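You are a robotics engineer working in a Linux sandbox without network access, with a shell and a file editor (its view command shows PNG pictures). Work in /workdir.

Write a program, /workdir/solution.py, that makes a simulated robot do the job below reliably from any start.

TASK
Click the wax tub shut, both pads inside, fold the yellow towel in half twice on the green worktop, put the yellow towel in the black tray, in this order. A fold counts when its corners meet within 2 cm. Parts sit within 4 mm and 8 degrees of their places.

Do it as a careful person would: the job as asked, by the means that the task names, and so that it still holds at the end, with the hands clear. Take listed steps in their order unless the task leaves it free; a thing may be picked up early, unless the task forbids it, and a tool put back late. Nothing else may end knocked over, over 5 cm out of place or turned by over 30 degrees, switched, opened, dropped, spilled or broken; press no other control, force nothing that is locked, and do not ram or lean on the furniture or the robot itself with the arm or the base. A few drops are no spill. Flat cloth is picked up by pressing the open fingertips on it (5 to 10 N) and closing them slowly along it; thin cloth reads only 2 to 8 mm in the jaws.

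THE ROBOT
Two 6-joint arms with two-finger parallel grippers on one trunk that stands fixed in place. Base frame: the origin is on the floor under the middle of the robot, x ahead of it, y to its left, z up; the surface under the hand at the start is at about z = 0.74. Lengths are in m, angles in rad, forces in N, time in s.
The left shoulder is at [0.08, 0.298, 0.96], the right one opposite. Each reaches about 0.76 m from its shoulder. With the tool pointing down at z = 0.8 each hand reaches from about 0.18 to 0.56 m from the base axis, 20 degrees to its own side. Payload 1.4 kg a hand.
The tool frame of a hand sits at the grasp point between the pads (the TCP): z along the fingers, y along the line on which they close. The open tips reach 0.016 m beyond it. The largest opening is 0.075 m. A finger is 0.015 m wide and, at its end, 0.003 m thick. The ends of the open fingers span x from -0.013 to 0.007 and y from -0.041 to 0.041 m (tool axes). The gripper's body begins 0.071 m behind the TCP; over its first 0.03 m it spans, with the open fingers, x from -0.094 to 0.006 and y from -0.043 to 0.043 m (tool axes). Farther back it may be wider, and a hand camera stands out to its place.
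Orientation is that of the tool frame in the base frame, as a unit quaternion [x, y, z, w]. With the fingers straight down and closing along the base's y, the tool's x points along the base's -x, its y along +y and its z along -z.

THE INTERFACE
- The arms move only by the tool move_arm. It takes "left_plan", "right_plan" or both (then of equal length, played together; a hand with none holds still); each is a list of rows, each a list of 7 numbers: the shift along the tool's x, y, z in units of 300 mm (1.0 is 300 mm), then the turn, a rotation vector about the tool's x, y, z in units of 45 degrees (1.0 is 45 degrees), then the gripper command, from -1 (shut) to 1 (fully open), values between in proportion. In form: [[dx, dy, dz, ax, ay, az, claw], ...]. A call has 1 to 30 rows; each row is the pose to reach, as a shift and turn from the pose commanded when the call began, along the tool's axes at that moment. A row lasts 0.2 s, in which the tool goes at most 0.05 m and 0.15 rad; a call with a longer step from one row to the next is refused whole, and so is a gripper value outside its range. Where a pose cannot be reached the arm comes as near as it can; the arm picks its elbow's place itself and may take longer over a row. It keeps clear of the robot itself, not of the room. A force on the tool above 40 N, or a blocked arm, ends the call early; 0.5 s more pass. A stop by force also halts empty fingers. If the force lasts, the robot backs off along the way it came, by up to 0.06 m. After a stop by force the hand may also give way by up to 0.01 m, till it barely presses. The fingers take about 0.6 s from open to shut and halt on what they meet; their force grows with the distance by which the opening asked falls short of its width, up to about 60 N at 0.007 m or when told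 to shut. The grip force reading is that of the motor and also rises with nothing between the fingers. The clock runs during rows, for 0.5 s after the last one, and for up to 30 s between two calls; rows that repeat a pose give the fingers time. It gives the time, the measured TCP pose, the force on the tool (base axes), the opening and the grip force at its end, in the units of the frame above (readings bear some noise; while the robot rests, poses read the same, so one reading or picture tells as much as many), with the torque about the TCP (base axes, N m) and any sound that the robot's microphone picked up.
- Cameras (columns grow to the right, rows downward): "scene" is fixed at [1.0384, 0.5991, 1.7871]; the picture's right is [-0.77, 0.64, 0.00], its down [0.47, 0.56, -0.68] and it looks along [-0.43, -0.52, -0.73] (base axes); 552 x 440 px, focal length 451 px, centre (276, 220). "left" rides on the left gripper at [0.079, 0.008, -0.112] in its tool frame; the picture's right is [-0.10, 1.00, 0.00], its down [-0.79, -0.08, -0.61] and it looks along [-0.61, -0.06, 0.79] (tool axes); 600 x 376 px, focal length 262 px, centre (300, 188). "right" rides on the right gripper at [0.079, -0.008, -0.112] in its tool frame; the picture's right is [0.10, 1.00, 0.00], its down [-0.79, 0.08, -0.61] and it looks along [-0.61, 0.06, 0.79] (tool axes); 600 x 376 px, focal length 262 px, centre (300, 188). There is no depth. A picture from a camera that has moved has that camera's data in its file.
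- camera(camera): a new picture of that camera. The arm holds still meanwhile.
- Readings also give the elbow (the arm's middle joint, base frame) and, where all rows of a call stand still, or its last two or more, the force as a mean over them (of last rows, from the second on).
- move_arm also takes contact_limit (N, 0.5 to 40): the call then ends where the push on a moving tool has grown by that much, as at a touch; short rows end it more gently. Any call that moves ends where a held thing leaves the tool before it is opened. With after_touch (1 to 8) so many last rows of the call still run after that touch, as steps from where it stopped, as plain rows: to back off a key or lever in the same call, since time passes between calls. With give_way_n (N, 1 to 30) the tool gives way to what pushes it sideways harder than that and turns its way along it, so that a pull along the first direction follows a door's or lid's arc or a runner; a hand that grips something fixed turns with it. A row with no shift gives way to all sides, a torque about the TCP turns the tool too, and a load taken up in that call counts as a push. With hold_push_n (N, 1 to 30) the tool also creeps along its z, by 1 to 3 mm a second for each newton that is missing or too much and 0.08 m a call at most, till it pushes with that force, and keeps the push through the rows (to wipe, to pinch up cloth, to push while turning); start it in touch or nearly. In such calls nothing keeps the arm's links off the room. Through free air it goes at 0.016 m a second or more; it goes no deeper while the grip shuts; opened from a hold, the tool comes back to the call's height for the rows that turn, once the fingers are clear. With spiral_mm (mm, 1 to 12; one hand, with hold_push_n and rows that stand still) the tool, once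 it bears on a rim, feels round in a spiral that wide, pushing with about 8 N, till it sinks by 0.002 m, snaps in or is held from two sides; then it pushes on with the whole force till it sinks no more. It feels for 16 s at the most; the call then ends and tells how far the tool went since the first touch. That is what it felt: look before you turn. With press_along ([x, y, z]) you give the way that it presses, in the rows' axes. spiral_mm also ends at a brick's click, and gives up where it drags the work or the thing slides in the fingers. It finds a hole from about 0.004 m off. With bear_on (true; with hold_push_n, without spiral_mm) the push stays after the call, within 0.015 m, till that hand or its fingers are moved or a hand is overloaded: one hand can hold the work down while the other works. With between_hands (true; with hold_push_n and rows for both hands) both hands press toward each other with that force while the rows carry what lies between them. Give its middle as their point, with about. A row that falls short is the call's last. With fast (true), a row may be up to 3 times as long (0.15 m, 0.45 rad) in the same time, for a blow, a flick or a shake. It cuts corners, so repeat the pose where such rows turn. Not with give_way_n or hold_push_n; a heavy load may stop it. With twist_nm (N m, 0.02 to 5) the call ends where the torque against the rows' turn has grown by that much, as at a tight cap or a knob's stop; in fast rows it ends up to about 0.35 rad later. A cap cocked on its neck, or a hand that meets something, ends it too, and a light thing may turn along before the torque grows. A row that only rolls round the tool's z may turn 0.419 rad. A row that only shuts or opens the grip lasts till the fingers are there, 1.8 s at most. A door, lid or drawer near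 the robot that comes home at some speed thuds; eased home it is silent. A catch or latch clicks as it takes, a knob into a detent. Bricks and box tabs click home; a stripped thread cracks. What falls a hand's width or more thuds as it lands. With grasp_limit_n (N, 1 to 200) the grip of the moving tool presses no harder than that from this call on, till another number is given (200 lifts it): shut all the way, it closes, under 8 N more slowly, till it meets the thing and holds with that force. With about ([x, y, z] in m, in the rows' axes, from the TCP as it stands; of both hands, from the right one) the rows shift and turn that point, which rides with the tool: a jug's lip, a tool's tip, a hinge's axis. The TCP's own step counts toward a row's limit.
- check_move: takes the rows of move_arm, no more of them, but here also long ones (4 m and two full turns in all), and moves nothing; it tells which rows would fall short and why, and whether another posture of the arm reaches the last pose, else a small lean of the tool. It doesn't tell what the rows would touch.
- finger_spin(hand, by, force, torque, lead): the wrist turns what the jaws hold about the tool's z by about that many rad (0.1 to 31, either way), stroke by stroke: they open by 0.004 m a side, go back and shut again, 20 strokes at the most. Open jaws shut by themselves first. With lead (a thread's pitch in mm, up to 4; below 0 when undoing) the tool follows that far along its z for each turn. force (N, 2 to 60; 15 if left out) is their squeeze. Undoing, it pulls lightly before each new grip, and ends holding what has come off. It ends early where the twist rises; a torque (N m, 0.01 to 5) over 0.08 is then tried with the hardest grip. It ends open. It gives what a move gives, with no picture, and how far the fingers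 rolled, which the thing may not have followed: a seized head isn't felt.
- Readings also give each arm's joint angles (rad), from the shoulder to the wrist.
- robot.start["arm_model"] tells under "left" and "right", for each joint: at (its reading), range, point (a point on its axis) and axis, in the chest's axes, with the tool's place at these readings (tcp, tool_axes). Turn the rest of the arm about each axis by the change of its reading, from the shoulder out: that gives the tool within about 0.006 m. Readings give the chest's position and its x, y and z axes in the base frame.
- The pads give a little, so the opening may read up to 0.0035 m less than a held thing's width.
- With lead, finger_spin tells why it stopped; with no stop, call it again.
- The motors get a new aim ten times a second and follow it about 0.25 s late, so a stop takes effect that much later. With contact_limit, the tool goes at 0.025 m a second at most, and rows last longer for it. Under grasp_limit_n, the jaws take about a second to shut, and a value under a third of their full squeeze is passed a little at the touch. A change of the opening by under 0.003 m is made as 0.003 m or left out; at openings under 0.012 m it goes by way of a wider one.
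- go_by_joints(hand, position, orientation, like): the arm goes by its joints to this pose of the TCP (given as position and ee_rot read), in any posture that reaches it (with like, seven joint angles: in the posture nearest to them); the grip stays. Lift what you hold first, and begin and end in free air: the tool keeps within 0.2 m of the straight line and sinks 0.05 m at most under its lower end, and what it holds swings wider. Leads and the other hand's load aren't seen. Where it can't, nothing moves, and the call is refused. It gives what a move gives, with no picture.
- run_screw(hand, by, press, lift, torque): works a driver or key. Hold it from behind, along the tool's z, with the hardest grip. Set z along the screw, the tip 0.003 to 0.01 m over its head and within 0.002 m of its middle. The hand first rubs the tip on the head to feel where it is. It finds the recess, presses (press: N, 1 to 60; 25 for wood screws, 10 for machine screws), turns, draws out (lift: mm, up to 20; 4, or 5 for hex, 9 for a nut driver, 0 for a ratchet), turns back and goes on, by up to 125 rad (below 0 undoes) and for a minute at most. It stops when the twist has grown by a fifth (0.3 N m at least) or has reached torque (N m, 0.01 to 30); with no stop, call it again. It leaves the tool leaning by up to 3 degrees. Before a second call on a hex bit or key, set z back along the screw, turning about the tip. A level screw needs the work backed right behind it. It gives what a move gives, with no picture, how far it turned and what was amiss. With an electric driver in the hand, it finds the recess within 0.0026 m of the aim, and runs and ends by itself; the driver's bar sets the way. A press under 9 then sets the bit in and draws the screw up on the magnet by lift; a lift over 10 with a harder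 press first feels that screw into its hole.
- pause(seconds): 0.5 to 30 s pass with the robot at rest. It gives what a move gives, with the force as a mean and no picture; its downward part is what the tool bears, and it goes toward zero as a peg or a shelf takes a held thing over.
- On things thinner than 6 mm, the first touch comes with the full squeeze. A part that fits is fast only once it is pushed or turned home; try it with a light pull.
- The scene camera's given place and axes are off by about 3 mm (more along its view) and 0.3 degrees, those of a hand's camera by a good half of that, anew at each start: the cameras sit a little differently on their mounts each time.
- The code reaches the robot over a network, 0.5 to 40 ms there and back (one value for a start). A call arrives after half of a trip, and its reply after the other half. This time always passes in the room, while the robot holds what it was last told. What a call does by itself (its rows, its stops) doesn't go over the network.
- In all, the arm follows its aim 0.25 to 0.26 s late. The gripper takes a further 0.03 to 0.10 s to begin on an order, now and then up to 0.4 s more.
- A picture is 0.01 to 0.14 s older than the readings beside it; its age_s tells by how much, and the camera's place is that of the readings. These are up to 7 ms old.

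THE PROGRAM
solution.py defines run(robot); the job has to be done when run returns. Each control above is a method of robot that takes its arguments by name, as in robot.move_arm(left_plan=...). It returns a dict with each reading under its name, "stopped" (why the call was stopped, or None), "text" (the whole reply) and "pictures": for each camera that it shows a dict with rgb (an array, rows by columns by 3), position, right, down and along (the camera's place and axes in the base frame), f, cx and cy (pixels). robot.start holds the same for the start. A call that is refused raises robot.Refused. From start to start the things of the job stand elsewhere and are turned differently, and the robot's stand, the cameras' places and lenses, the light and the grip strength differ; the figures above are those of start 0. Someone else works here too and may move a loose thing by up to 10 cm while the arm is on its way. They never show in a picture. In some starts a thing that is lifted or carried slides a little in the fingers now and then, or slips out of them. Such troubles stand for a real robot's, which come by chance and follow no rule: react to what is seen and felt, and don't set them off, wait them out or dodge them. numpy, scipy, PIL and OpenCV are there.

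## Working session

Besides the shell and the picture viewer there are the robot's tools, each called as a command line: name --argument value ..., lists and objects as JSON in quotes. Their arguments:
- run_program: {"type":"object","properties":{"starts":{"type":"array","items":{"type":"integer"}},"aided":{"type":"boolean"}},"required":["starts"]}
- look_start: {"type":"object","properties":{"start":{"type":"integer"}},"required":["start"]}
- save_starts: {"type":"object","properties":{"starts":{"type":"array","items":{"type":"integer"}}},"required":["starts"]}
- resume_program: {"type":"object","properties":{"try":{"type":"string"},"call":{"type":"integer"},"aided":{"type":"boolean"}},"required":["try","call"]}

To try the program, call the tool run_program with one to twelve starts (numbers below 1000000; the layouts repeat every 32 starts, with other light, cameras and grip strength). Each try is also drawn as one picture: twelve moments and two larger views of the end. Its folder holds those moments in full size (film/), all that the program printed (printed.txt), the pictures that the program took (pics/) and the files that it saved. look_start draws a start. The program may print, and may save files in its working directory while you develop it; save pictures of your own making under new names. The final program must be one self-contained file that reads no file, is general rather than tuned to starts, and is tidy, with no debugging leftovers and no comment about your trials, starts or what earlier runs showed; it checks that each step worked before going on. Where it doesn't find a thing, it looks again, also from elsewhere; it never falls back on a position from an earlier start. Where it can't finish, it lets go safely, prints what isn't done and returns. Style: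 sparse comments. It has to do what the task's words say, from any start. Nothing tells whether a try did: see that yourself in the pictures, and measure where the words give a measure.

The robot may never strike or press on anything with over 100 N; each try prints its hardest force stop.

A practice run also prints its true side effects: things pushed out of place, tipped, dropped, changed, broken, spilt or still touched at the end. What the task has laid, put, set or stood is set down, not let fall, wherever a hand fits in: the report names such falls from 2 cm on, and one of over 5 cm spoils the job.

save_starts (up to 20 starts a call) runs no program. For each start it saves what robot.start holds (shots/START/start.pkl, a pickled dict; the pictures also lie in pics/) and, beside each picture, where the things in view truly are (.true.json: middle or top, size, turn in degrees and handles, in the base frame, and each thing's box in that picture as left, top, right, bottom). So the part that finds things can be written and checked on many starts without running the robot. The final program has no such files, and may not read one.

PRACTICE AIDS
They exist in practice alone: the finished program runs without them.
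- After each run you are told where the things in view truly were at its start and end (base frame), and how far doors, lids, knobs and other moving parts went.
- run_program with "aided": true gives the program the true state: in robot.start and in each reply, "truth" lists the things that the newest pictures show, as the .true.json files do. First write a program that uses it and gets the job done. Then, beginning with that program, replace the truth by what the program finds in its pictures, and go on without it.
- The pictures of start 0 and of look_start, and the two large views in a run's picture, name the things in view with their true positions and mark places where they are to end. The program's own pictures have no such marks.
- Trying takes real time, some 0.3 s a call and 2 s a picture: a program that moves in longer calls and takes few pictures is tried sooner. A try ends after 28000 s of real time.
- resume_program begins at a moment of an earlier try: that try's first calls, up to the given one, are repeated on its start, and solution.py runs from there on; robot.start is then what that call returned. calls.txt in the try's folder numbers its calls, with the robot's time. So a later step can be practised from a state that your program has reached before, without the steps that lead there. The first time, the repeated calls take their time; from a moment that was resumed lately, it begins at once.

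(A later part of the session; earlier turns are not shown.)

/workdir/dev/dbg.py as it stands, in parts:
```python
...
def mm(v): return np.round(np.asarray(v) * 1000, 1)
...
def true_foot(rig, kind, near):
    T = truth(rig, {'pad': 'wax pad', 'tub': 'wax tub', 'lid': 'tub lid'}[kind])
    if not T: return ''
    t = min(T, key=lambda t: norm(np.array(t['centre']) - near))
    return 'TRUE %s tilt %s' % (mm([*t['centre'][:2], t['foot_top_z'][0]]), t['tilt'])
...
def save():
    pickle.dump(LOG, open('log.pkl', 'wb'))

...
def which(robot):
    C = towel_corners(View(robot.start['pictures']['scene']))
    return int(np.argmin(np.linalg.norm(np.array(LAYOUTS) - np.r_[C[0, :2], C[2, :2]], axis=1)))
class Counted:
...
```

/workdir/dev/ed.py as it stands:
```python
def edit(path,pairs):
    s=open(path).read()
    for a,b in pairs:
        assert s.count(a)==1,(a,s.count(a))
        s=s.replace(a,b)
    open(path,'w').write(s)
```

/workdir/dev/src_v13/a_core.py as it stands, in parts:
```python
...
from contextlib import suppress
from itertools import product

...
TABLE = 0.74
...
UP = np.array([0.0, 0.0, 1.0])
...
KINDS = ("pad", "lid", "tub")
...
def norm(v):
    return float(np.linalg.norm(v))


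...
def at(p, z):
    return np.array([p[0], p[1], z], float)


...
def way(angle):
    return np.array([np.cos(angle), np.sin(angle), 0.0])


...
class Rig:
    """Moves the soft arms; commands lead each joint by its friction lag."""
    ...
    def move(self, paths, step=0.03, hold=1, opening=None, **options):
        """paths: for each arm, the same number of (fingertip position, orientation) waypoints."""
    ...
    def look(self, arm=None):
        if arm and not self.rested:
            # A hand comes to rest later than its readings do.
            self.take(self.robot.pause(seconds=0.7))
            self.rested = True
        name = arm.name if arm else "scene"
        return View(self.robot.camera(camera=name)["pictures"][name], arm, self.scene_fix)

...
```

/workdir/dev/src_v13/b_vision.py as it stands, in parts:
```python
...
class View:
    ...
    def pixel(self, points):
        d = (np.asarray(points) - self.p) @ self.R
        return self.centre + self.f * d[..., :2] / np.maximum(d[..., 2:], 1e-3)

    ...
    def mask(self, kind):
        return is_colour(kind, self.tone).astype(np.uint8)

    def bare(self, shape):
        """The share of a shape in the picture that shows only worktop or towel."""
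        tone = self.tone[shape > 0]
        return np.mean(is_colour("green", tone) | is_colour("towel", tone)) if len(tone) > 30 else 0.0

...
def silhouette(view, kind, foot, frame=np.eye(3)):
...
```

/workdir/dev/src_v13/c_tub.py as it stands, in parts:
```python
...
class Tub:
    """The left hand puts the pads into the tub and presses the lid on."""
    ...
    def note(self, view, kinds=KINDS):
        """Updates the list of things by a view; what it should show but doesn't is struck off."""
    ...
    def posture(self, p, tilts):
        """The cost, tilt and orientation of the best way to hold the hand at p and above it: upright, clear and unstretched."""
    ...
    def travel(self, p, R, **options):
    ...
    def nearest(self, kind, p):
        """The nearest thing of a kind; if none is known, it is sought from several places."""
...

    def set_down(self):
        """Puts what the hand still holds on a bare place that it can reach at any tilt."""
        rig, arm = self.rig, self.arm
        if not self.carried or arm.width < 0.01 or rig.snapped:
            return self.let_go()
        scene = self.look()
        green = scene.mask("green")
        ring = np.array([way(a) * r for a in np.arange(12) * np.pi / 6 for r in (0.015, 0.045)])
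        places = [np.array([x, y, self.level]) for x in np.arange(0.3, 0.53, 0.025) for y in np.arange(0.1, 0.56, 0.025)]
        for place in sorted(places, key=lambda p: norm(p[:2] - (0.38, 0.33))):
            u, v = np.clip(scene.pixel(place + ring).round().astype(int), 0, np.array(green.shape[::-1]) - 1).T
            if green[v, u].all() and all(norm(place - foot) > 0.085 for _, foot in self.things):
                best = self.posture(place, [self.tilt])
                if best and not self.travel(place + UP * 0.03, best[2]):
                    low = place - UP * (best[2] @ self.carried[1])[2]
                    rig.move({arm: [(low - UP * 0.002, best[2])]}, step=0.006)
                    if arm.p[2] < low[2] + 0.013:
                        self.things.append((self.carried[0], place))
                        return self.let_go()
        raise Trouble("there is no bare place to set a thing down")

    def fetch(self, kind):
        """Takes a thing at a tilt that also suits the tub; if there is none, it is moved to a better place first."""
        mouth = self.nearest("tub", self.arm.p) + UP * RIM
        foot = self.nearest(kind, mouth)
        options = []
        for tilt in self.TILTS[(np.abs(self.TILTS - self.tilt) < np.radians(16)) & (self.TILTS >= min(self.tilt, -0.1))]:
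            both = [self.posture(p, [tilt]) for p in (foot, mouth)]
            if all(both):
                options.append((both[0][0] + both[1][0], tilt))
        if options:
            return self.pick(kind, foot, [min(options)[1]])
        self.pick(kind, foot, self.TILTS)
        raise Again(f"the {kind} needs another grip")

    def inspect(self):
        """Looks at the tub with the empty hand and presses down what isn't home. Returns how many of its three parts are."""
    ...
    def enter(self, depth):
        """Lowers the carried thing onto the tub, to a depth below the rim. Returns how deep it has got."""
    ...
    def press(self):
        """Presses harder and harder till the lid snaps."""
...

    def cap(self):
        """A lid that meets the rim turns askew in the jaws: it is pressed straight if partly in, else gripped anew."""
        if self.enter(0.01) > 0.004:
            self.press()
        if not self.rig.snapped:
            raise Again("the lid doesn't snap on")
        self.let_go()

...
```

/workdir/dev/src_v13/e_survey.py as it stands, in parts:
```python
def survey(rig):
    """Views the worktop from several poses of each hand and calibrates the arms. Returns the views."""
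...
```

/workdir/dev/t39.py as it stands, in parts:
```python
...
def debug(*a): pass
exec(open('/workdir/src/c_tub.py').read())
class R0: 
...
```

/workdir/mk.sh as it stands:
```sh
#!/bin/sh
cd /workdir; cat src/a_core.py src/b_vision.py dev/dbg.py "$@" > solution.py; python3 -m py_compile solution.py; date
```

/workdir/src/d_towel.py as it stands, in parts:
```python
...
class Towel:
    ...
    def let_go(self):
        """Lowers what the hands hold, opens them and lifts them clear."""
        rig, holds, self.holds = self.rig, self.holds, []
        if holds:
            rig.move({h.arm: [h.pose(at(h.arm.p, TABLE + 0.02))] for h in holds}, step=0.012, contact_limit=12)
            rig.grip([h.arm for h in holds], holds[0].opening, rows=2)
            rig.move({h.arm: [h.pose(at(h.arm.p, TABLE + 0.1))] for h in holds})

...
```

View /workdir/runs/162_start1115/film.png

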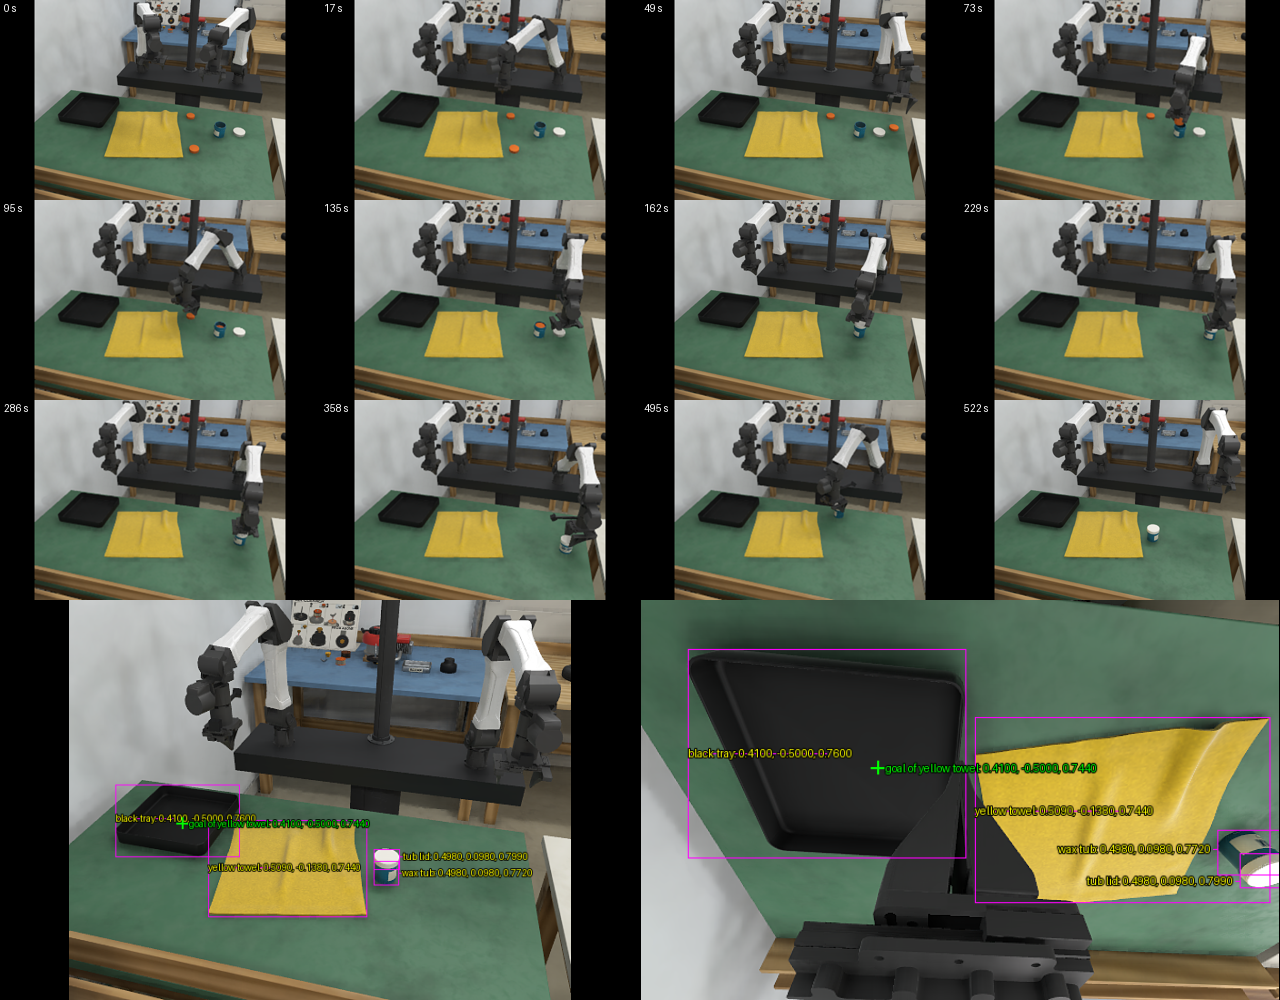

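```bash
cd /workdir && ls runs/162_start1115; grep -nE "stop|snap|click|thud" runs/162_start1115/calls.txt | cut -c1-200 | head -12; sed -n '1,3p' runs/162_start1115/calls.txt | cut -c1-200; wc -l runs/162_start1115/calls.txt; ls runs/162_start1115/pics/*.png | sed 's/.*pics.//;s/.png//' | tr '\n' ' '
```

```text
calls.txt
film
film.png
pics
printed.txt
solution.py
1 0.0 s camera
2 0.1 s camera
3 0.1 s camera
296 runs/162_start1115/calls.txt
000_left 000_right 000_scene 001_scene 002_left 003_right 006_left 007_right 011_left 012_right 016_left 017_right 022_left 026_left 029_left 033_left 040_left 041_scene 048_scene 051_left 058_left 061_left 065_left 072_left 076_left 079_left 090_left 096_left 105_left 109_left 112_left 121_left 124_left 128_left 138_left 144_left 147_left 151_left 154_left 161_left 164_left 168_left 178_left 179_scene 
```

```bash
cd /workdir && sed -n '160,186p' runs/162_start1115/calls.txt | cut -c1-200 | tr '\n' ';'; python3 - <<'E'
from PIL import Image
import numpy as np
d='runs/162_start1115/pics/'
ims=[Image.open(d+n+'.png').convert('RGB') for n in ('164_left','168_left','178_left')]+[Image.open(d+'179_scene.png').convert('RGB').crop((250,120,552,309)).resize((600,376))]
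W=Image.new('RGB',(1200,752))
for i,im in enumerate(ims): W.paste(im,(600*(i%2),376*(i//2)))
W.save('/tmp/a.png')
E
grep -h "TEXT" runs/1[2-4]*/debug.txt | grep -i heard | sed 's/^ *[0-9.]* //' | cut -c1-150 | sort | uniq -c | sort -rn | head
```

```text
160 175.4 s move_arm;161 178.1 s move_arm;162 180.9 s move_arm;163 183.6 s move_arm;164 186.2 s move_arm;165 188.7 s move_arm;166 191.0 s move_arm;167 193.6 s move_arm;168 196.1 s move_arm;169 198.6 s move_arm;170 201.3 s move_arm;171 203.9 s move_arm;172 206.4 s move_arm;173 209.0 s move_arm;174 211.5 s move_arm;175 214.0 s move_arm;176 216.8 s move_arm;177 216.8 s check_move;178 218.9 s move_arm;179 221.6 s move_arm;180 221.6 s check_move;181 223.6 s move_arm;182 226.1 s move_arm;183 228.6 s move_arm;184 231.2 s move_arm;185 233.7 s move_arm;186 236.2 s move_arm;     43 TEXT ['heard: snap']
      1 TEXT ['heard: thud']
```

View /tmp/a.png

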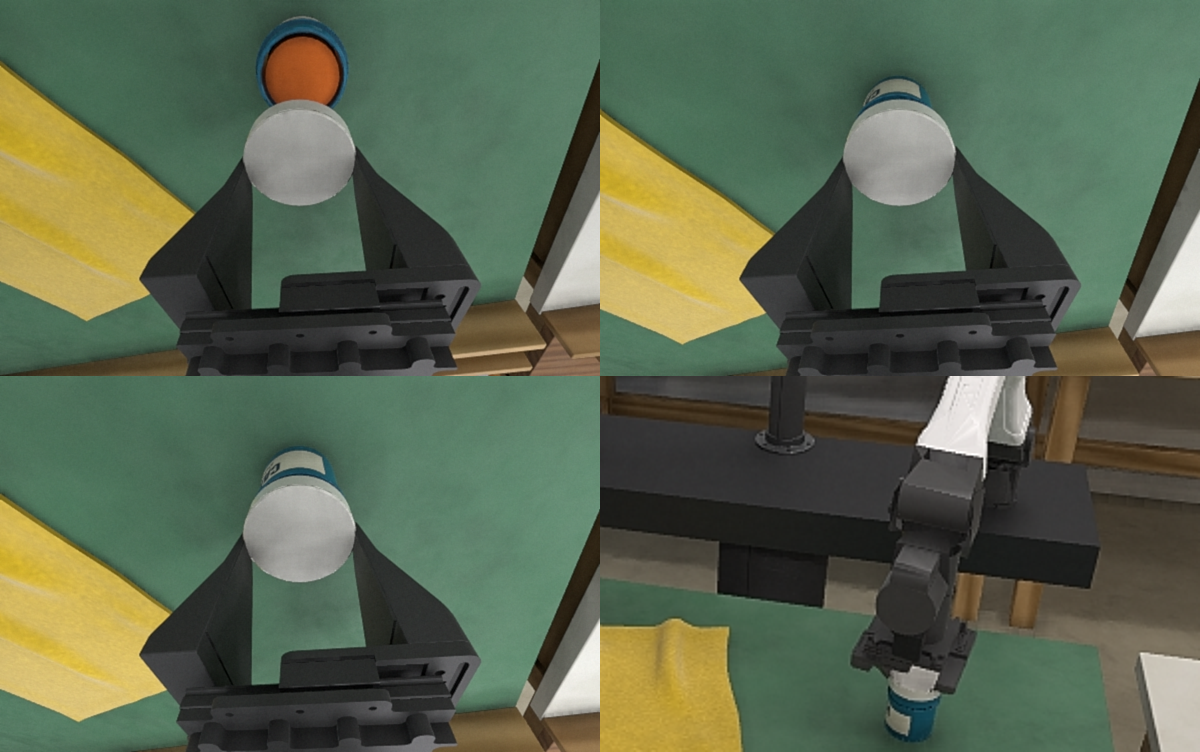

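```bash
cd /workdir && sed -n '128,160p' runs/162_start1115/calls.txt | cut -c1-200 | tr '\n' ';'; cat runs/162_start1115/pics/178_left.json | head -c 600; cat > solution.py <<'E'
def run(robot):
    print(robot.start['text'][-900:], robot.start.get('heard'))
    for t in robot.start.get('truth') or []:
        if t['name'] in ('wax tub', 'tub lid'): print(t['name'], t['centre'], t['tilt'], t['foot_top_z'])
    for call in (lambda: robot.pause(seconds=0.7), lambda: robot.camera(camera='left'), lambda: robot.camera(camera='scene')):
        r = call()
        print([k for k in r if not k.startswith(('left', 'right'))], r.get('heard'))
        for t in r.get('truth') or []:
            if t['name'] in ('wax tub', 'tub lid'): print(t['name'], t['centre'], t['tilt'], t['foot_top_z'])
E
```

```text
128 133.7 s move_arm;129 134.9 s pause;130 134.9 s camera;131 136.1 s move_arm;132 137.3 s pause;133 137.3 s camera;134 139.4 s move_arm;135 140.5 s move_arm;136 142.0 s move_arm;137 143.5 s move_arm;138 144.8 s pause;139 144.8 s camera;140 147.3 s move_arm;141 148.5 s pause;142 148.5 s camera;143 150.2 s move_arm;144 151.4 s pause;145 151.4 s camera;146 152.6 s move_arm;147 153.8 s move_arm;148 155.0 s move_arm;149 156.3 s move_arm;150 157.4 s move_arm;151 158.7 s move_arm;152 160.2 s move_arm;153 161.4 s pause;154 161.4 s camera;155 161.5 s camera;156 164.3 s move_arm;157 167.0 s move_arm;158 169.9 s move_arm;159 172.7 s move_arm;160 175.4 s move_arm;{"position": [0.3734, 0.2489, 0.9391], "right": [0.3363, 0.9417, -0.0123], "down": [0.7778, -0.2704, 0.5674], "along": [0.531, -0.2004, -0.8234], "f": 262.0, "cx": 300.0, "cy": 188.0, "age_s": 0.082}
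```

resume_program --try "162_start1115" --call 152 --aided true

```text
start 1115: the program ran to its end; ended at 161 s after 3 calls; force stops 0; side effects: wax lid is still touched; picture: runs/163_start1115/film.png
truly, at the start (base frame, m): wax tub middle [0.435, 0.223, 0.772], turned -26.0 degrees; wax pad middle [0.321, 0.062, 0.748], turned -19.0 degrees; wax pad middle [0.578, 0.117, 0.748], turned -74.0 degrees; tub lid middle [0.398, 0.321, 0.747], turned 70.0 degrees; yellow towel middle [0.509, -0.138, 0.744], its own corners [[0.297, -0.015, 0.744], [0.376, -0.349, 0.743], [0.724, -0.269, 0.745], [0.639, 0.076, 0.744]], 98% lying open; green worktop top [0.552, -0.15, 0.74], turned -90.0 degrees; black tray top [0.41, -0.5, 0.744], turned -90.0 degrees
truly, at the end (base frame, m): wax tub middle [0.437, 0.223, 0.774], turned -26.0 degrees; tub lid middle [0.438, 0.223, 0.811], turned 35.0 degrees; yellow towel middle [0.509, -0.138, 0.744], its own corners [[0.297, -0.015, 0.744], [0.376, -0.349, 0.743], [0.724, -0.269, 0.745], [0.639, 0.076, 0.744]], 98% lying open; green worktop top [0.552, -0.15, 0.74], turned -90.0 degrees; black tray top [0.41, -0.5, 0.744], turned -90.0 degrees; black tray middle [0.41, -0.5, 0.76], turned -90.0 degrees
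clock: 160.2
left_position: [0.4417, 0.2241, 0.8237]
left_ee_rot: [0.123, 0.992, 0.0, -0.028]
left_contact_force: [-4.4, 2.1, 7.5]
left_ft_torque: [0.04, -0.17, 0.0]
left_grip_width: 0.0582
left_grip_force: 42.8
left_joint angles: [0.199, 0.796, 0.0, 1.353, 1.049, 1.567, -0.045]
left_elbow: [0.264, 0.259, 1.1449]
right_position: [0.2842, -0.382, 0.9471]
right_ee_rot: [0.02, 0.999, -0.032, 0.009]
right_contact_force: [0.3, -1.2, 0.3]
right_ft_torque: [-0.03, -0.04, -0.03]
right_grip_width: 0.0
right_grip_force: 41.1
right_joint angles: [-0.269, 0.012, 0.0, 1.943, 1.154, 1.627, -0.229]
right_elbow: [0.0821, -0.3059, 1.224]
left joints allow a turn about the tool's z of: [2.094, -2.094]
chest position: [-0.0, 0.0002, 0.96]
chest axes: [[1.0, 0.0, 0.0001], [0.0, 1.0, 0.0001], [-0.0001, -0.0001, 1.0]] None
wax tub [0.437, 0.223, 0.774] 4 [0.739, 0.809]
tub lid [0.438, 0.223, 0.811] 0 [0.804, 0.819]
['stopped', 'text', 'clock', 'chest position', 'chest axes', 'truth', 'pictures'] None
wax tub [0.437, 0.223, 0.774] 4 [0.739, 0.808]
tub lid [0.438, 0.223, 0.811] 0 [0.803, 0.819]
['stopped', 'text', 'taken', 'truth', 'pictures'] None
wax tub [0.437, 0.223, 0.774] 4 [0.739, 0.808]
tub lid [0.438, 0.223, 0.811] 0 [0.803, 0.819]
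['stopped', 'text', 'taken', 'truth', 'pictures'] None
wax tub [0.437, 0.223, 0.774] 4 [0.739, 0.808]
tub lid [0.438, 0.223, 0.811] 0 [0.803, 0.819]
```

```bash
cd /workdir && cat runs/163_*/printed.txt | head -40; cp dev/final_v13.py solution.py
```

```text
clock: 160.2
left_position: [0.4417, 0.2241, 0.8237]
left_ee_rot: [0.123, 0.992, 0.0, -0.028]
left_contact_force: [-4.4, 2.1, 7.5]
left_ft_torque: [0.04, -0.17, 0.0]
left_grip_width: 0.0582
left_grip_force: 42.8
left_joint angles: [0.199, 0.796, 0.0, 1.353, 1.049, 1.567, -0.045]
left_elbow: [0.264, 0.259, 1.1449]
right_position: [0.2842, -0.382, 0.9471]
right_ee_rot: [0.02, 0.999, -0.032, 0.009]
right_contact_force: [0.3, -1.2, 0.3]
right_ft_torque: [-0.03, -0.04, -0.03]
right_grip_width: 0.0
right_grip_force: 41.1
right_joint angles: [-0.269, 0.012, 0.0, 1.943, 1.154, 1.627, -0.229]
right_elbow: [0.0821, -0.3059, 1.224]
left joints allow a turn about the tool's z of: [2.094, -2.094]
chest position: [-0.0, 0.0002, 0.96]
chest axes: [[1.0, 0.0, 0.0001], [0.0, 1.0, 0.0001], [-0.0001, -0.0001, 1.0]] None
wax tub [0.437, 0.223, 0.774] 4 [0.739, 0.809]
tub lid [0.438, 0.223, 0.811] 0 [0.804, 0.819]
['stopped', 'text', 'clock', 'chest position', 'chest axes', 'truth', 'pictures'] None
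wax tub [0.437, 0.223, 0.774] 4 [0.739, 0.808]
tub lid [0.438, 0.223, 0.811] 0 [0.803, 0.819]
['stopped', 'text', 'taken', 'truth', 'pictures'] None
wax tub [0.437, 0.223, 0.774] 4 [0.739, 0.808]
tub lid [0.438, 0.223, 0.811] 0 [0.803, 0.819]
['stopped', 'text', 'taken', 'truth', 'pictures'] None
wax tub [0.437, 0.223, 0.774] 4 [0.739, 0.808]
tub lid [0.438, 0.223, 0.811] 0 [0.803, 0.819]
```

```bash
cd /workdir && cat > solution.py <<'E'
def run(robot):
    print([l for l in robot.start['text'].split('\n') if not l.startswith(('right', 'chest'))], robot.start.get('heard'))
    for r in (robot.camera(camera='left'), robot.camera(camera='scene')):
        for t in r.get('truth') or []:
            if t['name'] in ('wax tub', 'tub lid'): print(t['name'], t['centre'], t['tilt'], t['foot_top_z'])
E
```

```text
(no output)
```

resume_program --try "162_start1115" --call 156 --aided true

```text
start 1115: the program ran to its end; ended at 164 s after 2 calls; force stops 0; side effects: wax lid is still touched; picture: runs/164_start1115/film.png
truly, at the start (base frame, m): wax tub middle [0.435, 0.223, 0.772], turned -26.0 degrees; wax pad middle [0.321, 0.062, 0.748], turned -19.0 degrees; wax pad middle [0.578, 0.117, 0.748], turned -74.0 degrees; tub lid middle [0.398, 0.321, 0.747], turned 70.0 degrees; yellow towel middle [0.509, -0.138, 0.744], its own corners [[0.297, -0.015, 0.744], [0.376, -0.349, 0.743], [0.724, -0.269, 0.745], [0.639, 0.076, 0.744]], 98% lying open; green worktop top [0.552, -0.15, 0.74], turned -90.0 degrees; black tray top [0.41, -0.5, 0.744], turned -90.0 degrees
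truly, at the end (base frame, m): wax tub middle [0.364, 0.324, 0.772], turned -28.0 degrees; tub lid middle [0.364, 0.324, 0.799], turned 32.0 degrees; yellow towel middle [0.509, -0.138, 0.744], its own corners [[0.297, -0.015, 0.744], [0.376, -0.349, 0.743], [0.724, -0.269, 0.745], [0.639, 0.076, 0.744]], 98% lying open; green worktop top [0.552, -0.15, 0.74], turned -90.0 degrees; black tray top [0.41, -0.5, 0.744], turned -90.0 degrees; black tray middle [0.41, -0.5, 0.76], turned -90.0 degrees
['clock: 164.3', 'left_position: [0.3683, 0.3242, 0.8112]', 'left_ee_rot: [0.151, 0.988, -0.005, -0.045]', 'left_contact_force: [0.4, 0.0, 20.4]', 'left_ft_torque: [-0.09, 0.12, 0.03]', 'left_grip_width: 0.0582', 'left_grip_force: 42.7', 'left_joint angles: [-0.028, 0.559, 0.0, 1.826, 0.846, 1.578, -0.332]', 'left_elbow: [0.22, 0.305, 1.1839]', "left joints allow a turn about the tool's z of: [1.745, -2.443]", 'heard: snap'] snap
wax tub [0.364, 0.324, 0.772] 0 [0.74, 0.804]
tub lid [0.364, 0.324, 0.799] 0 [0.792, 0.807]
wax tub [0.364, 0.324, 0.772] 0 [0.74, 0.804]
tub lid [0.364, 0.324, 0.799] 0 [0.792, 0.807]
```

```bash
cd /workdir && cat runs/164_*/printed.txt | head -40; cp dev/final_v13.py solution.py
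```

```text
['clock: 164.3', 'left_position: [0.3683, 0.3242, 0.8112]', 'left_ee_rot: [0.151, 0.988, -0.005, -0.045]', 'left_contact_force: [0.4, 0.0, 20.4]', 'left_ft_torque: [-0.09, 0.12, 0.03]', 'left_grip_width: 0.0582', 'left_grip_force: 42.7', 'left_joint angles: [-0.028, 0.559, 0.0, 1.826, 0.846, 1.578, -0.332]', 'left_elbow: [0.22, 0.305, 1.1839]', "left joints allow a turn about the tool's z of: [1.745, -2.443]", 'heard: snap'] snap
wax tub [0.364, 0.324, 0.772] 0 [0.74, 0.804]
tub lid [0.364, 0.324, 0.799] 0 [0.792, 0.807]
wax tub [0.364, 0.324, 0.772] 0 [0.74, 0.804]
tub lid [0.364, 0.324, 0.799] 0 [0.792, 0.807]
```

```bash
cd /workdir && cat src/f_lid.py src/f_tub.py; python3 - <<'E'
exec(open('dev/ed.py').read())
s=open('src/c_tub.py').read()
old=s[s.index("    def set_down(self):"):s.index("    def fetch(self, kind):")]
new='''    def bare_places(self):
        """Places on the bare worktop that the hand can reach at any tilt, each with the orientation for it."""
        scene = self.look()
        green = scene.mask("green")
        ring = np.array([way(a) * r for a in np.arange(12) * np.pi / 6 for r in (0.015, 0.045)])
        places = [np.array([x, y, self.level]) for x in np.arange(0.3, 0.53, 0.025) for y in np.arange(0.1, 0.56, 0.025)]
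        for place in sorted(places, key=lambda p: norm(p[:2] - (0.38, 0.33))):
            u, v = np.clip(scene.pixel(place + ring).round().astype(int), 0, np.array(green.shape[::-1]) - 1).T
            if green[v, u].all() and all(norm(place - foot) > 0.085 for _, foot in self.things):
                best = self.posture(place, [self.tilt])
                if best:
                    yield place, best[2]

    def set_down(self):
        """Sets down what the hand still holds."""
        rig, arm = self.rig, self.arm
        if self.carried and arm.width > 0.01 and not rig.snapped:
            for place, R in islice(self.bare_places(), 4):
                low = place - UP * (R @ self.carried[1])[2]
                if not self.travel(place + UP * 0.03, R) and not rig.snapped:
                    rig.move({arm: [(low - UP * 0.002, R)]}, step=0.006)
                # A snap means that the tub has come along, wedged in the lid, and now stands shut.
                if rig.snapped or arm.p[2] < low[2] + 0.013:
                    self.things.append(("tub" if rig.snapped else self.carried[0], place))
                    break
            else:
                rig.move({arm: [(at(arm.p, TABLE), arm.R)]}, step=0.006, contact_limit=12)
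        self.let_go()

'''
edit('src/c_tub.py',[(old,new),('''    def cap(self):
''','''    def wedged(self):
        """Lifts the lid off the tub. Returns whether the tub has come up with it, and then sets both back."""
        rig, arm = self.rig, self.arm
        p, R, before = arm.p, arm.R, rig.look()
        shape = silhouette(before, "tub", self.nearest("tub", p))
        debug('before', true_foot(rig, 'tub', p), true_foot(rig, 'lid', p))
        rig.move({arm: [(p + UP * 0.035, R)]}, step=0.008)
        after = rig.look()
        debug('wedged', round(before.bare(shape), 2), round(after.bare(shape), 2), true_foot(rig, 'tub', p), true_foot(rig, 'lid', p))
        if after.bare(shape) < before.bare(shape) + 0.12:
            return False
        rig.move({arm: [(p - UP * 0.004, R)]}, step=0.006)
        return True

    def cap(self):
'''),("        if self.enter(0.01) > 0.004:\n","        if self.enter(0.01) > 0.004 or self.wedged():\n")])
edit('src/a_core.py',[("from itertools import product","from itertools import islice, product")])
open('src/f_wedge.py','w').write('''

def run(robot):
    robot = Counted(robot); rig = Rig(robot); k = which(robot)
    tub = Tub(rig)
    try:
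        views = survey(rig)
        for view in views:
            if view.arm is not rig.right: tub.note(view, KINDS[::-1])
        tub.inspect()
        for _ in range(3):
            try:
                tub.fetch('lid'); break
            except Again as e:
                debug('AGAIN', e); tub.set_down(); tub.look()
        for depth in (-0.002, 0.004, 0.008):
            debug('DEPTH', depth, mm(tub.enter(depth)))
            if rig.snapped: break
            if k % 3 == 0 and depth > 0.005:
                tub.set_down(); tub.look(); debug('SETDOWN', rig.snapped, tub.things); break
            if tub.wedged():
                tub.press(); debug('PRESSED', rig.snapped); break
        tub.set_down(); tub.pads = 2
        debug('PARTS', rig.snapped and tub.inspect())
    except (Trouble, Again) as e: print(e)
    save()
''')
E
./mk.sh src/c_tub.py src/d_towel.py src/e_survey.py src/f_wedge.py
```

```text
OFF = [np.zeros(3)]
_settle = Rig.settle
def settle(self, goals, **k): return _settle(self, {a: g + OFF[0] for a, g in goals.items()}, **k)
Rig.settle = settle
def state(rig, tag):
    rig.look(rig.left); T = list(rig.truth); rig.look(); T += list(rig.truth)
    g = lambda n: next(('%s t%s' % (mm([*t['centre'][:2], t['foot_top_z'][0]]), t['tilt']) for t in T if t['name'] == n), '?')
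    debug('STATE', tag, 'tub', g('wax tub'), 'lid', g('tub lid'), 'tip', mm(rig.left.p), 'snap' * rig.snapped)
    return next(((t['tilt'], t['foot_top_z'][0]) for t in T if t['name'] == 'tub lid'), (0, 0))
def run(robot):
    robot = Counted(robot); rig = Rig(robot); k = which(robot); rng = np.random.default_rng(k)
    tub = Tub(rig); arm = rig.left
    def trial():
        trial.count += 1
        if trial.count > 5: raise Trouble('done')
        for n in range(3):
            a = rng.uniform(0, 6.28); OFF[0] = way(a) * 0.0026
            try: depth = tub.enter(0.01)
            except Again as e:
                state(rig, 'again %s' % e); raise
            finally: OFF[0] = np.zeros(3)
            tilt, z = state(rig, 'entered %d depth %.1f' % (n, depth * 1000))
            if rig.snapped: raise Trouble('snapped')
            if depth > 0.004 and (tilt >= 4 or z > 0.798):
                tub.press(); state(rig, 'PRESSED')
                if rig.snapped:
                    tub.let_go(); state(rig, 'released'); return
            tub.hover('tub', at(tub.nearest('tub', arm.p), tub.level), [tub.tilt]); state(rig, 'away')
        raise Again('next')
    trial.count = 0
    tub.cap = trial
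    try: tub.close(survey(rig))
    except (Trouble, Again) as e: print(e)
    state(rig, 'end')


def run(robot):
    robot = Counted(robot)
    rig = Rig(robot)
    P.update(variant(robot))
    tub = Tub(rig)
    try:
        tub.close(survey(rig))
        print("tub done")
    except (Trouble, Again, robot.Refused) as trouble:
        import traceback
        debug(traceback.format_exc())
        print(f"Not done: ({trouble}).")
    save()
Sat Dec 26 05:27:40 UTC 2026
```

run_program --starts '[1115,611,612,613,614,617,618,634]' --aided true

```text
start 1115: the program ran to its end; ended at 95 s after 95 calls; force stops 0; side effects: none; picture: runs/165_start1115/film.png
truly, at the start (base frame, m): wax tub middle [0.435, 0.223, 0.772], turned -26.0 degrees; wax pad middle [0.321, 0.062, 0.748], turned -19.0 degrees; wax pad middle [0.578, 0.117, 0.748], turned -74.0 degrees; tub lid middle [0.398, 0.321, 0.747], turned 70.0 degrees; yellow towel middle [0.509, -0.138, 0.744], its own corners [[0.297, -0.015, 0.744], [0.376, -0.349, 0.743], [0.724, -0.269, 0.745], [0.639, 0.076, 0.744]], 98% lying open; green worktop top [0.552, -0.15, 0.74], turned -90.0 degrees; black tray top [0.41, -0.5, 0.744], turned -90.0 degrees
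truly, at the end (base frame, m): wax tub middle [0.433, 0.223, 0.772], turned -26.0 degrees; wax pad middle [0.321, 0.062, 0.748], turned -19.0 degrees; wax pad middle [0.578, 0.117, 0.748], turned -74.0 degrees; tub lid middle [0.372, 0.324, 0.747], turned 32.0 degrees; yellow towel middle [0.509, -0.138, 0.744], its own corners [[0.297, -0.015, 0.744], [0.376, -0.349, 0.743], [0.724, -0.269, 0.745], [0.639, 0.076, 0.744]], 98% lying open; green worktop top [0.552, -0.15, 0.74], turned -90.0 degrees; black tray top [0.41, -0.5, 0.744], turned -90.0 degrees; black tray middle [0.41, -0.5, 0.76], turned -90.0 degrees

start 611: the program ran to its end; ended at 95 s after 93 calls; force stops 0; side effects: none; picture: runs/165_start611/film.png
truly, at the start (base frame, m): wax tub middle [0.405, 0.176, 0.772], turned 116.0 degrees; wax pad middle [0.29, 0.117, 0.748], turned -167.0 degrees; wax pad middle [0.628, 0.195, 0.748], turned -116.0 degrees; tub lid middle [0.517, 0.326, 0.747], turned -112.0 degrees; yellow towel middle [0.489, -0.134, 0.744], its own corners [[0.281, -0.003, 0.744], [0.348, -0.34, 0.743], [0.699, -0.273, 0.745], [0.627, 0.075, 0.744]], 98% lying open; green worktop top [0.602, -0.15, 0.74], turned -90.0 degrees; black tray top [0.46, -0.5, 0.744], turned -90.0 degrees; black tray middle [0.46, -0.5, 0.76], turned -90.0 degrees
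truly, at the end (base frame, m): wax tub middle [0.403, 0.176, 0.772], turned 115.0 degrees; wax pad middle [0.29, 0.117, 0.748], turned -167.0 degrees; wax pad middle [0.628, 0.195, 0.748], turned -116.0 degrees; tub lid middle [0.418, 0.35, 0.747], turned -67.0 degrees; yellow towel middle [0.489, -0.134, 0.744], its own corners [[0.281, -0.003, 0.744], [0.348, -0.34, 0.743], [0.699, -0.273, 0.745], [0.627, 0.075, 0.744]], 98% lying open; green worktop top [0.602, -0.15, 0.74], turned -90.0 degrees; black tray top [0.46, -0.5, 0.744], turned -90.0 degrees; black tray middle [0.46, -0.5, 0.76], turned -90.0 degrees; red tray middle [0.36, 0.76, 0.753], turned -90.0 degrees

start 612: the program ran to its end; ended at 89 s after 96 calls; force stops 0; side effects: none; picture: runs/165_start612/film.png
truly, at the start (base frame, m): wax tub middle [0.419, 0.174, 0.772], turned 169.0 degrees; wax pad middle [0.602, 0.212, 0.748], turned 180.0 degrees; wax pad middle [0.515, 0.113, 0.748], turned 36.0 degrees; tub lid middle [0.298, 0.3, 0.747], turned 16.0 degrees; yellow towel middle [0.476, -0.146, 0.744], its own corners [[0.281, 0.003, 0.744], [0.318, -0.339, 0.743], [0.673, -0.303, 0.745], [0.632, 0.05, 0.744]], 98% lying open; green worktop top [0.602, -0.15, 0.74], turned -90.0 degrees; black tray top [0.46, -0.5, 0.744], turned -90.0 degrees; red tray middle [0.36, 0.76, 0.753], turned -90.0 degrees
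truly, at the end (base frame, m): wax tub middle [0.419, 0.174, 0.772], turned 169.0 degrees; wax pad middle [0.602, 0.212, 0.748], turned 180.0 degrees; wax pad middle [0.515, 0.113, 0.748], turned 36.0 degrees; tub lid middle [0.367, 0.321, 0.747], turned 21.0 degrees; yellow towel middle [0.476, -0.146, 0.744], its own corners [[0.281, 0.003, 0.744], [0.318, -0.339, 0.743], [0.673, -0.303, 0.745], [0.632, 0.05, 0.744]], 98% lying open; green worktop top [0.602, -0.15, 0.74], turned -90.0 degrees; black tray top [0.46, -0.5, 0.744], turned -90.0 degrees; black tray middle [0.46, -0.5, 0.76], turned -90.0 degrees

start 613: the program ran to its end; ended at 120 s after 126 calls; force stops 0; side effects: none; picture: runs/165_start613/film.png
truly, at the start (base frame, m): wax tub middle [0.343, 0.304, 0.772], turned -173.0 degrees; wax pad middle [0.528, 0.32, 0.748], turned 60.0 degrees; wax pad middle [0.434, 0.446, 0.748], turned -103.0 degrees; tub lid middle [0.209, 0.316, 0.747], turned -86.0 degrees; yellow towel middle [0.45, 0.013, 0.744], its own corners [[0.25, 0.155, 0.744], [0.299, -0.185, 0.743], [0.652, -0.137, 0.745], [0.599, 0.214, 0.744]], 98% lying open; green worktop top [0.502, 0.0, 0.74], turned -90.0 degrees; black tray top [0.36, -0.35, 0.744], turned -90.0 degrees; black tray middle [0.36, -0.35, 0.76], turned -90.0 degrees
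truly, at the end (base frame, m): wax tub middle [0.345, 0.305, 0.772], turned -176.0 degrees; wax pad middle [0.528, 0.32, 0.748], turned 60.0 degrees; wax pad middle [0.434, 0.446, 0.748], turned -103.0 degrees; tub lid middle [0.426, 0.322, 0.747], turned -71.0 degrees; yellow towel middle [0.45, 0.013, 0.744], its own corners [[0.25, 0.155, 0.744], [0.299, -0.185, 0.743], [0.652, -0.137, 0.745], [0.599, 0.214, 0.744]], 98% lying open; green worktop top [0.502, 0.0, 0.74], turned -90.0 degrees; black tray top [0.36, -0.35, 0.744], turned -90.0 degrees; black tray middle [0.36, -0.35, 0.76], turned -90.0 degrees

start 614: the program ran to its end; ended at 96 s after 97 calls; force stops 0; side effects: none; picture: runs/165_start614/film.png
truly, at the start (base frame, m): wax tub middle [0.393, 0.368, 0.772], turned -162.0 degrees; wax pad middle [0.691, 0.274, 0.748], turned 167.0 degrees; wax pad middle [0.41, 0.271, 0.748], turned 81.0 degrees; tub lid middle [0.443, 0.183, 0.747], turned 58.0 degrees; yellow towel middle [0.58, -0.044, 0.744], its own corners [[0.381, 0.1, 0.744], [0.426, -0.24, 0.743], [0.781, -0.196, 0.745], [0.731, 0.156, 0.744]], 98% lying open; green worktop top [0.652, -0.05, 0.74], turned -90.0 degrees; black tray top [0.51, -0.4, 0.744], turned -90.0 degrees; red tray middle [0.41, 0.86, 0.753], turned -90.0 degrees
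truly, at the end (base frame, m): wax tub middle [0.391, 0.368, 0.772], turned -162.0 degrees; wax pad middle [0.691, 0.274, 0.748], turned 167.0 degrees; wax pad middle [0.41, 0.271, 0.748], turned 81.0 degrees; tub lid middle [0.424, 0.446, 0.747], turned 98.0 degrees; yellow towel middle [0.58, -0.044, 0.744], its own corners [[0.381, 0.1, 0.744], [0.426, -0.24, 0.743], [0.781, -0.196, 0.745], [0.731, 0.156, 0.744]], 98% lying open; green worktop top [0.652, -0.05, 0.74], turned -90.0 degrees; black tray top [0.51, -0.4, 0.744], turned -90.0 degrees; black tray middle [0.51, -0.4, 0.76], turned -90.0 degrees

start 617: the program ran to its end; ended at 92 s after 101 calls; force stops 0; side effects: none; picture: runs/165_start617/film.png
truly, at the start (base frame, m): wax tub middle [0.337, 0.311, 0.772], turned 58.0 degrees; wax pad middle [0.194, 0.422, 0.748], turned -1.0 degrees; wax pad middle [0.479, 0.297, 0.748], turned -117.0 degrees; tub lid middle [0.306, 0.437, 0.747], turned -92.0 degrees; yellow towel middle [0.501, 0.014, 0.744], its own corners [[0.3, 0.155, 0.744], [0.351, -0.185, 0.743], [0.704, -0.135, 0.745], [0.649, 0.216, 0.744]], 97% lying open; green worktop top [0.502, 0.0, 0.74], turned -90.0 degrees; black tray top [0.36, -0.35, 0.744], turned -90.0 degrees; black tray middle [0.36, -0.35, 0.76], turned -90.0 degrees
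truly, at the end (base frame, m): wax tub middle [0.334, 0.311, 0.772], turned 59.0 degrees; wax pad middle [0.194, 0.422, 0.748], turned -1.0 degrees; wax pad middle [0.479, 0.297, 0.748], turned -117.0 degrees; tub lid middle [0.42, 0.373, 0.747], turned -130.0 degrees; yellow towel middle [0.501, 0.014, 0.744], its own corners [[0.3, 0.155, 0.744], [0.351, -0.185, 0.743], [0.704, -0.135, 0.745], [0.649, 0.216, 0.744]], 97% lying open; green worktop top [0.502, 0.0, 0.74], turned -90.0 degrees; black tray top [0.36, -0.35, 0.744], turned -90.0 degrees; black tray middle [0.36, -0.35, 0.76], turned -90.0 degrees

start 618: the program ran to its end; ended at 131 s after 144 calls; force stops 0; side effects: none; picture: runs/165_start618/film.png
truly, at the start (base frame, m): wax tub middle [0.26, 0.135, 0.772], turned 89.0 degrees; wax pad middle [0.366, 0.168, 0.748], turned 50.0 degrees; wax pad middle [0.507, 0.201, 0.748], turned -69.0 degrees; tub lid middle [0.209, 0.361, 0.747], turned -91.0 degrees; yellow towel middle [0.499, -0.065, 0.744], its own corners [[0.315, 0.097, 0.744], [0.327, -0.246, 0.743], [0.684, -0.236, 0.745], [0.669, 0.119, 0.744]], 98% lying open; green worktop top [0.502, -0.1, 0.74], turned -90.0 degrees; black tray top [0.36, -0.45, 0.744], turned -90.0 degrees
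truly, at the end (base frame, m): wax tub middle [0.258, 0.137, 0.772], turned 89.0 degrees; wax pad middle [0.366, 0.168, 0.748], turned 50.0 degrees; wax pad middle [0.507, 0.201, 0.748], turned -69.0 degrees; tub lid middle [0.369, 0.322, 0.747], turned -108.0 degrees; yellow towel middle [0.499, -0.065, 0.744], its own corners [[0.315, 0.097, 0.744], [0.327, -0.246, 0.743], [0.684, -0.236, 0.745], [0.669, 0.119, 0.744]], 98% lying open; green worktop top [0.502, -0.1, 0.74], turned -90.0 degrees; black tray top [0.36, -0.45, 0.744], turned -90.0 degrees; black tray middle [0.36, -0.45, 0.76], turned -90.0 degrees

start 634: the program ran to its end; ended at 103 s after 105 calls; force stops 1, the hardest at 40 N; side effects: none; picture: runs/165_start634/film.png
truly, at the start (base frame, m): wax tub middle [0.566, 0.531, 0.772], turned 18.0 degrees; wax pad middle [0.428, 0.481, 0.748], turned -167.0 degrees; wax pad middle [0.462, 0.326, 0.748], turned 41.0 degrees; tub lid middle [0.33, 0.576, 0.747], turned -132.0 degrees; yellow towel middle [0.452, 0.058, 0.744], its own corners [[0.254, 0.202, 0.744], [0.298, -0.138, 0.743], [0.652, -0.095, 0.745], [0.604, 0.258, 0.744]], 98% lying open; green worktop top [0.552, 0.05, 0.74], turned -90.0 degrees; black tray top [0.41, -0.3, 0.744], turned -90.0 degrees; black tray middle [0.41, -0.3, 0.76], turned -90.0 degrees
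truly, at the end (base frame, m): wax tub middle [0.563, 0.531, 0.772], turned 20.0 degrees; wax pad middle [0.428, 0.481, 0.748], turned -167.0 degrees; wax pad middle [0.462, 0.326, 0.748], turned 41.0 degrees; tub lid middle [0.338, 0.321, 0.747], turned -173.0 degrees; yellow towel middle [0.452, 0.058, 0.744], its own corners [[0.254, 0.202, 0.744], [0.298, -0.138, 0.743], [0.652, -0.095, 0.745], [0.604, 0.258, 0.744]], 98% lying open; green worktop top [0.552, 0.05, 0.74], turned -90.0 degrees; black tray top [0.41, -0.3, 0.744], turned -90.0 degrees; black tray middle [0.41, -0.3, 0.76], turned -90.0 degrees
```

```bash
cd /workdir && for d in runs/165_*; do echo $d; grep -E "DEPTH|wedged|SETDOWN|PRESSED|PARTS|AGAIN|STOP|heard" $d/debug.txt | cut -c1-150; done
```

```text
runs/165_start1115
  52.3 DEPTH -0.002 0.1
  54.1 wedged 0.09 0.09 TRUE [435. 223. 740.] tilt 0 TRUE [434. 223. 837.] tilt 1
  67.2 DEPTH 0.004 3.4
  69.0 wedged 0.07 0.07 TRUE [435. 223. 740.] tilt 0 TRUE [433. 223. 835.] tilt 1
  85.0 DEPTH 0.008 8.8
  92.2 SETDOWN False [('tub', array([0.4299, 0.2231, 0.74  ])), ('lid', array([0.3676, 0.3241, 0.74  ])), ('pad', array([0.3176, 0.0608, 0.74  ])), ('
  94.5 PARTS False
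runs/165_start611
  53.6 DEPTH -0.002 -2.1
  55.4 wedged 0.16 0.24 TRUE [405. 176. 740.] tilt 0 TRUE [403. 177. 839.] tilt 1
  66.6 DEPTH 0.004 2.1
  68.5 wedged 0.15 0.21 TRUE [404. 176. 740.] tilt 0 TRUE [402. 177. 835.] tilt 1
  85.2 DEPTH 0.008 6.7
  92.9 SETDOWN False [('tub', array([0.4036, 0.1726, 0.74  ])), ('lid', array([0.4164, 0.3478, 0.74  ])), ('pad', array([0.6253, 0.193 , 0.74  ])), ('
  95.2 PARTS False
runs/165_start612
  54.3 DEPTH -0.002 -2.3
  56.1 wedged 0.04 0.05 TRUE [419. 174. 740.] tilt 0 TRUE [419. 175. 843.] tilt 0
  66.9 DEPTH 0.004 3.3
  68.7 wedged 0.04 0.04 TRUE [419. 174. 740.] tilt 0 TRUE [418. 174. 835.] tilt 1
  80.0 DEPTH 0.008 7.1
  81.8 wedged 0.05 0.05 TRUE [419. 174. 740.] tilt 0 TRUE [419. 174. 831.] tilt 2
  89.0 PARTS False
runs/165_start613
  35.2 AGAIN the lid needs another grip
  81.2 DEPTH -0.002 -3.1
  82.9 wedged 0.08 0.09 TRUE [343. 306. 740.] tilt 0 TRUE [345. 306. 841.] tilt 0
  95.2 DEPTH 0.004 2.7
  97.0 wedged 0.05 0.08 TRUE [343. 305. 740.] tilt 0 TRUE [342. 305. 835.] tilt 1
 111.7 DEPTH 0.008 9.0
 113.5 wedged 0.05 0.06 TRUE [345. 305. 740.] tilt 0 TRUE [345. 305. 829.] tilt 1
 120.3 PARTS False
runs/165_start614
  57.2 DEPTH -0.002 -0.5
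  59.0 wedged 0.03 0.04 TRUE [393. 368. 740.] tilt 0 TRUE [391. 367. 838.] tilt 2
  68.6 DEPTH 0.004 3.7
  70.4 wedged 0.04 0.06 TRUE [392. 368. 740.] tilt 0 TRUE [389. 368. 836.] tilt 2
  86.9 DEPTH 0.008 8.6
  93.9 SETDOWN False [('tub', array([0.3887, 0.3686, 0.7399])), ('lid', array([0.425 , 0.45  , 0.7399])), ('pad', array([0.6867, 0.269 , 0.74  ])), ('
  96.2 PARTS False
runs/165_start617
  50.4 DEPTH -0.002 -1.2
  52.2 wedged 0.18 0.23 TRUE [336. 311. 740.] tilt 0 TRUE [335. 311. 838.] tilt 1
  67.4 DEPTH 0.004 2.8
  69.2 wedged 0.17 0.21 TRUE [336. 311. 740.] tilt 0 TRUE [335. 311. 835.] tilt 1
  82.5 DEPTH 0.008 8.3
  89.7 SETDOWN False [('tub', array([0.3269, 0.3177, 0.74  ])), ('lid', array([0.4118, 0.3839, 0.74  ])), ('pad', array([0.4728, 0.3054, 0.74  ])), ('
  92.2 PARTS False
runs/165_start618
  36.8 AGAIN the lid needs another grip
  85.2 DEPTH -0.002 -3.0
  87.0 wedged 0.09 0.12 TRUE [258. 137. 740.] tilt 0 TRUE [260. 135. 841.] tilt 0
  98.6 DEPTH 0.004 2.8
 100.4 wedged 0.05 0.08 TRUE [258. 138. 740.] tilt 0 TRUE [257. 138. 835.] tilt 2
 121.1 DEPTH 0.008 2.2
 122.9 wedged 0.05 0.06 TRUE [258. 137. 740.] tilt 0 TRUE [256. 138. 832.] tilt 4
 130.8 PARTS False
runs/165_start634
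  56.8 DEPTH -0.002 -6.5
  58.6 wedged 0.22 0.3 TRUE [565. 531. 740.] tilt 0 TRUE [565. 531. 840.] tilt 0
  76.6 DEPTH 0.004 0.5
  78.7 wedged 0.24 0.23 TRUE [565. 531. 740.] tilt 0 TRUE [565. 532. 832.] tilt 1
  93.1 DEPTH 0.008 6.9
  94.9 wedged 0.26 0.31 TRUE [563. 531. 740.] tilt 0 TRUE [562. 530. 826.] tilt 2
 101.0 STOP stopped in row 2 (left hand): the force on the tool passed its limit at 40 N (the readings are from after the stop); the commanded pose is
 103.2 PARTS False
```

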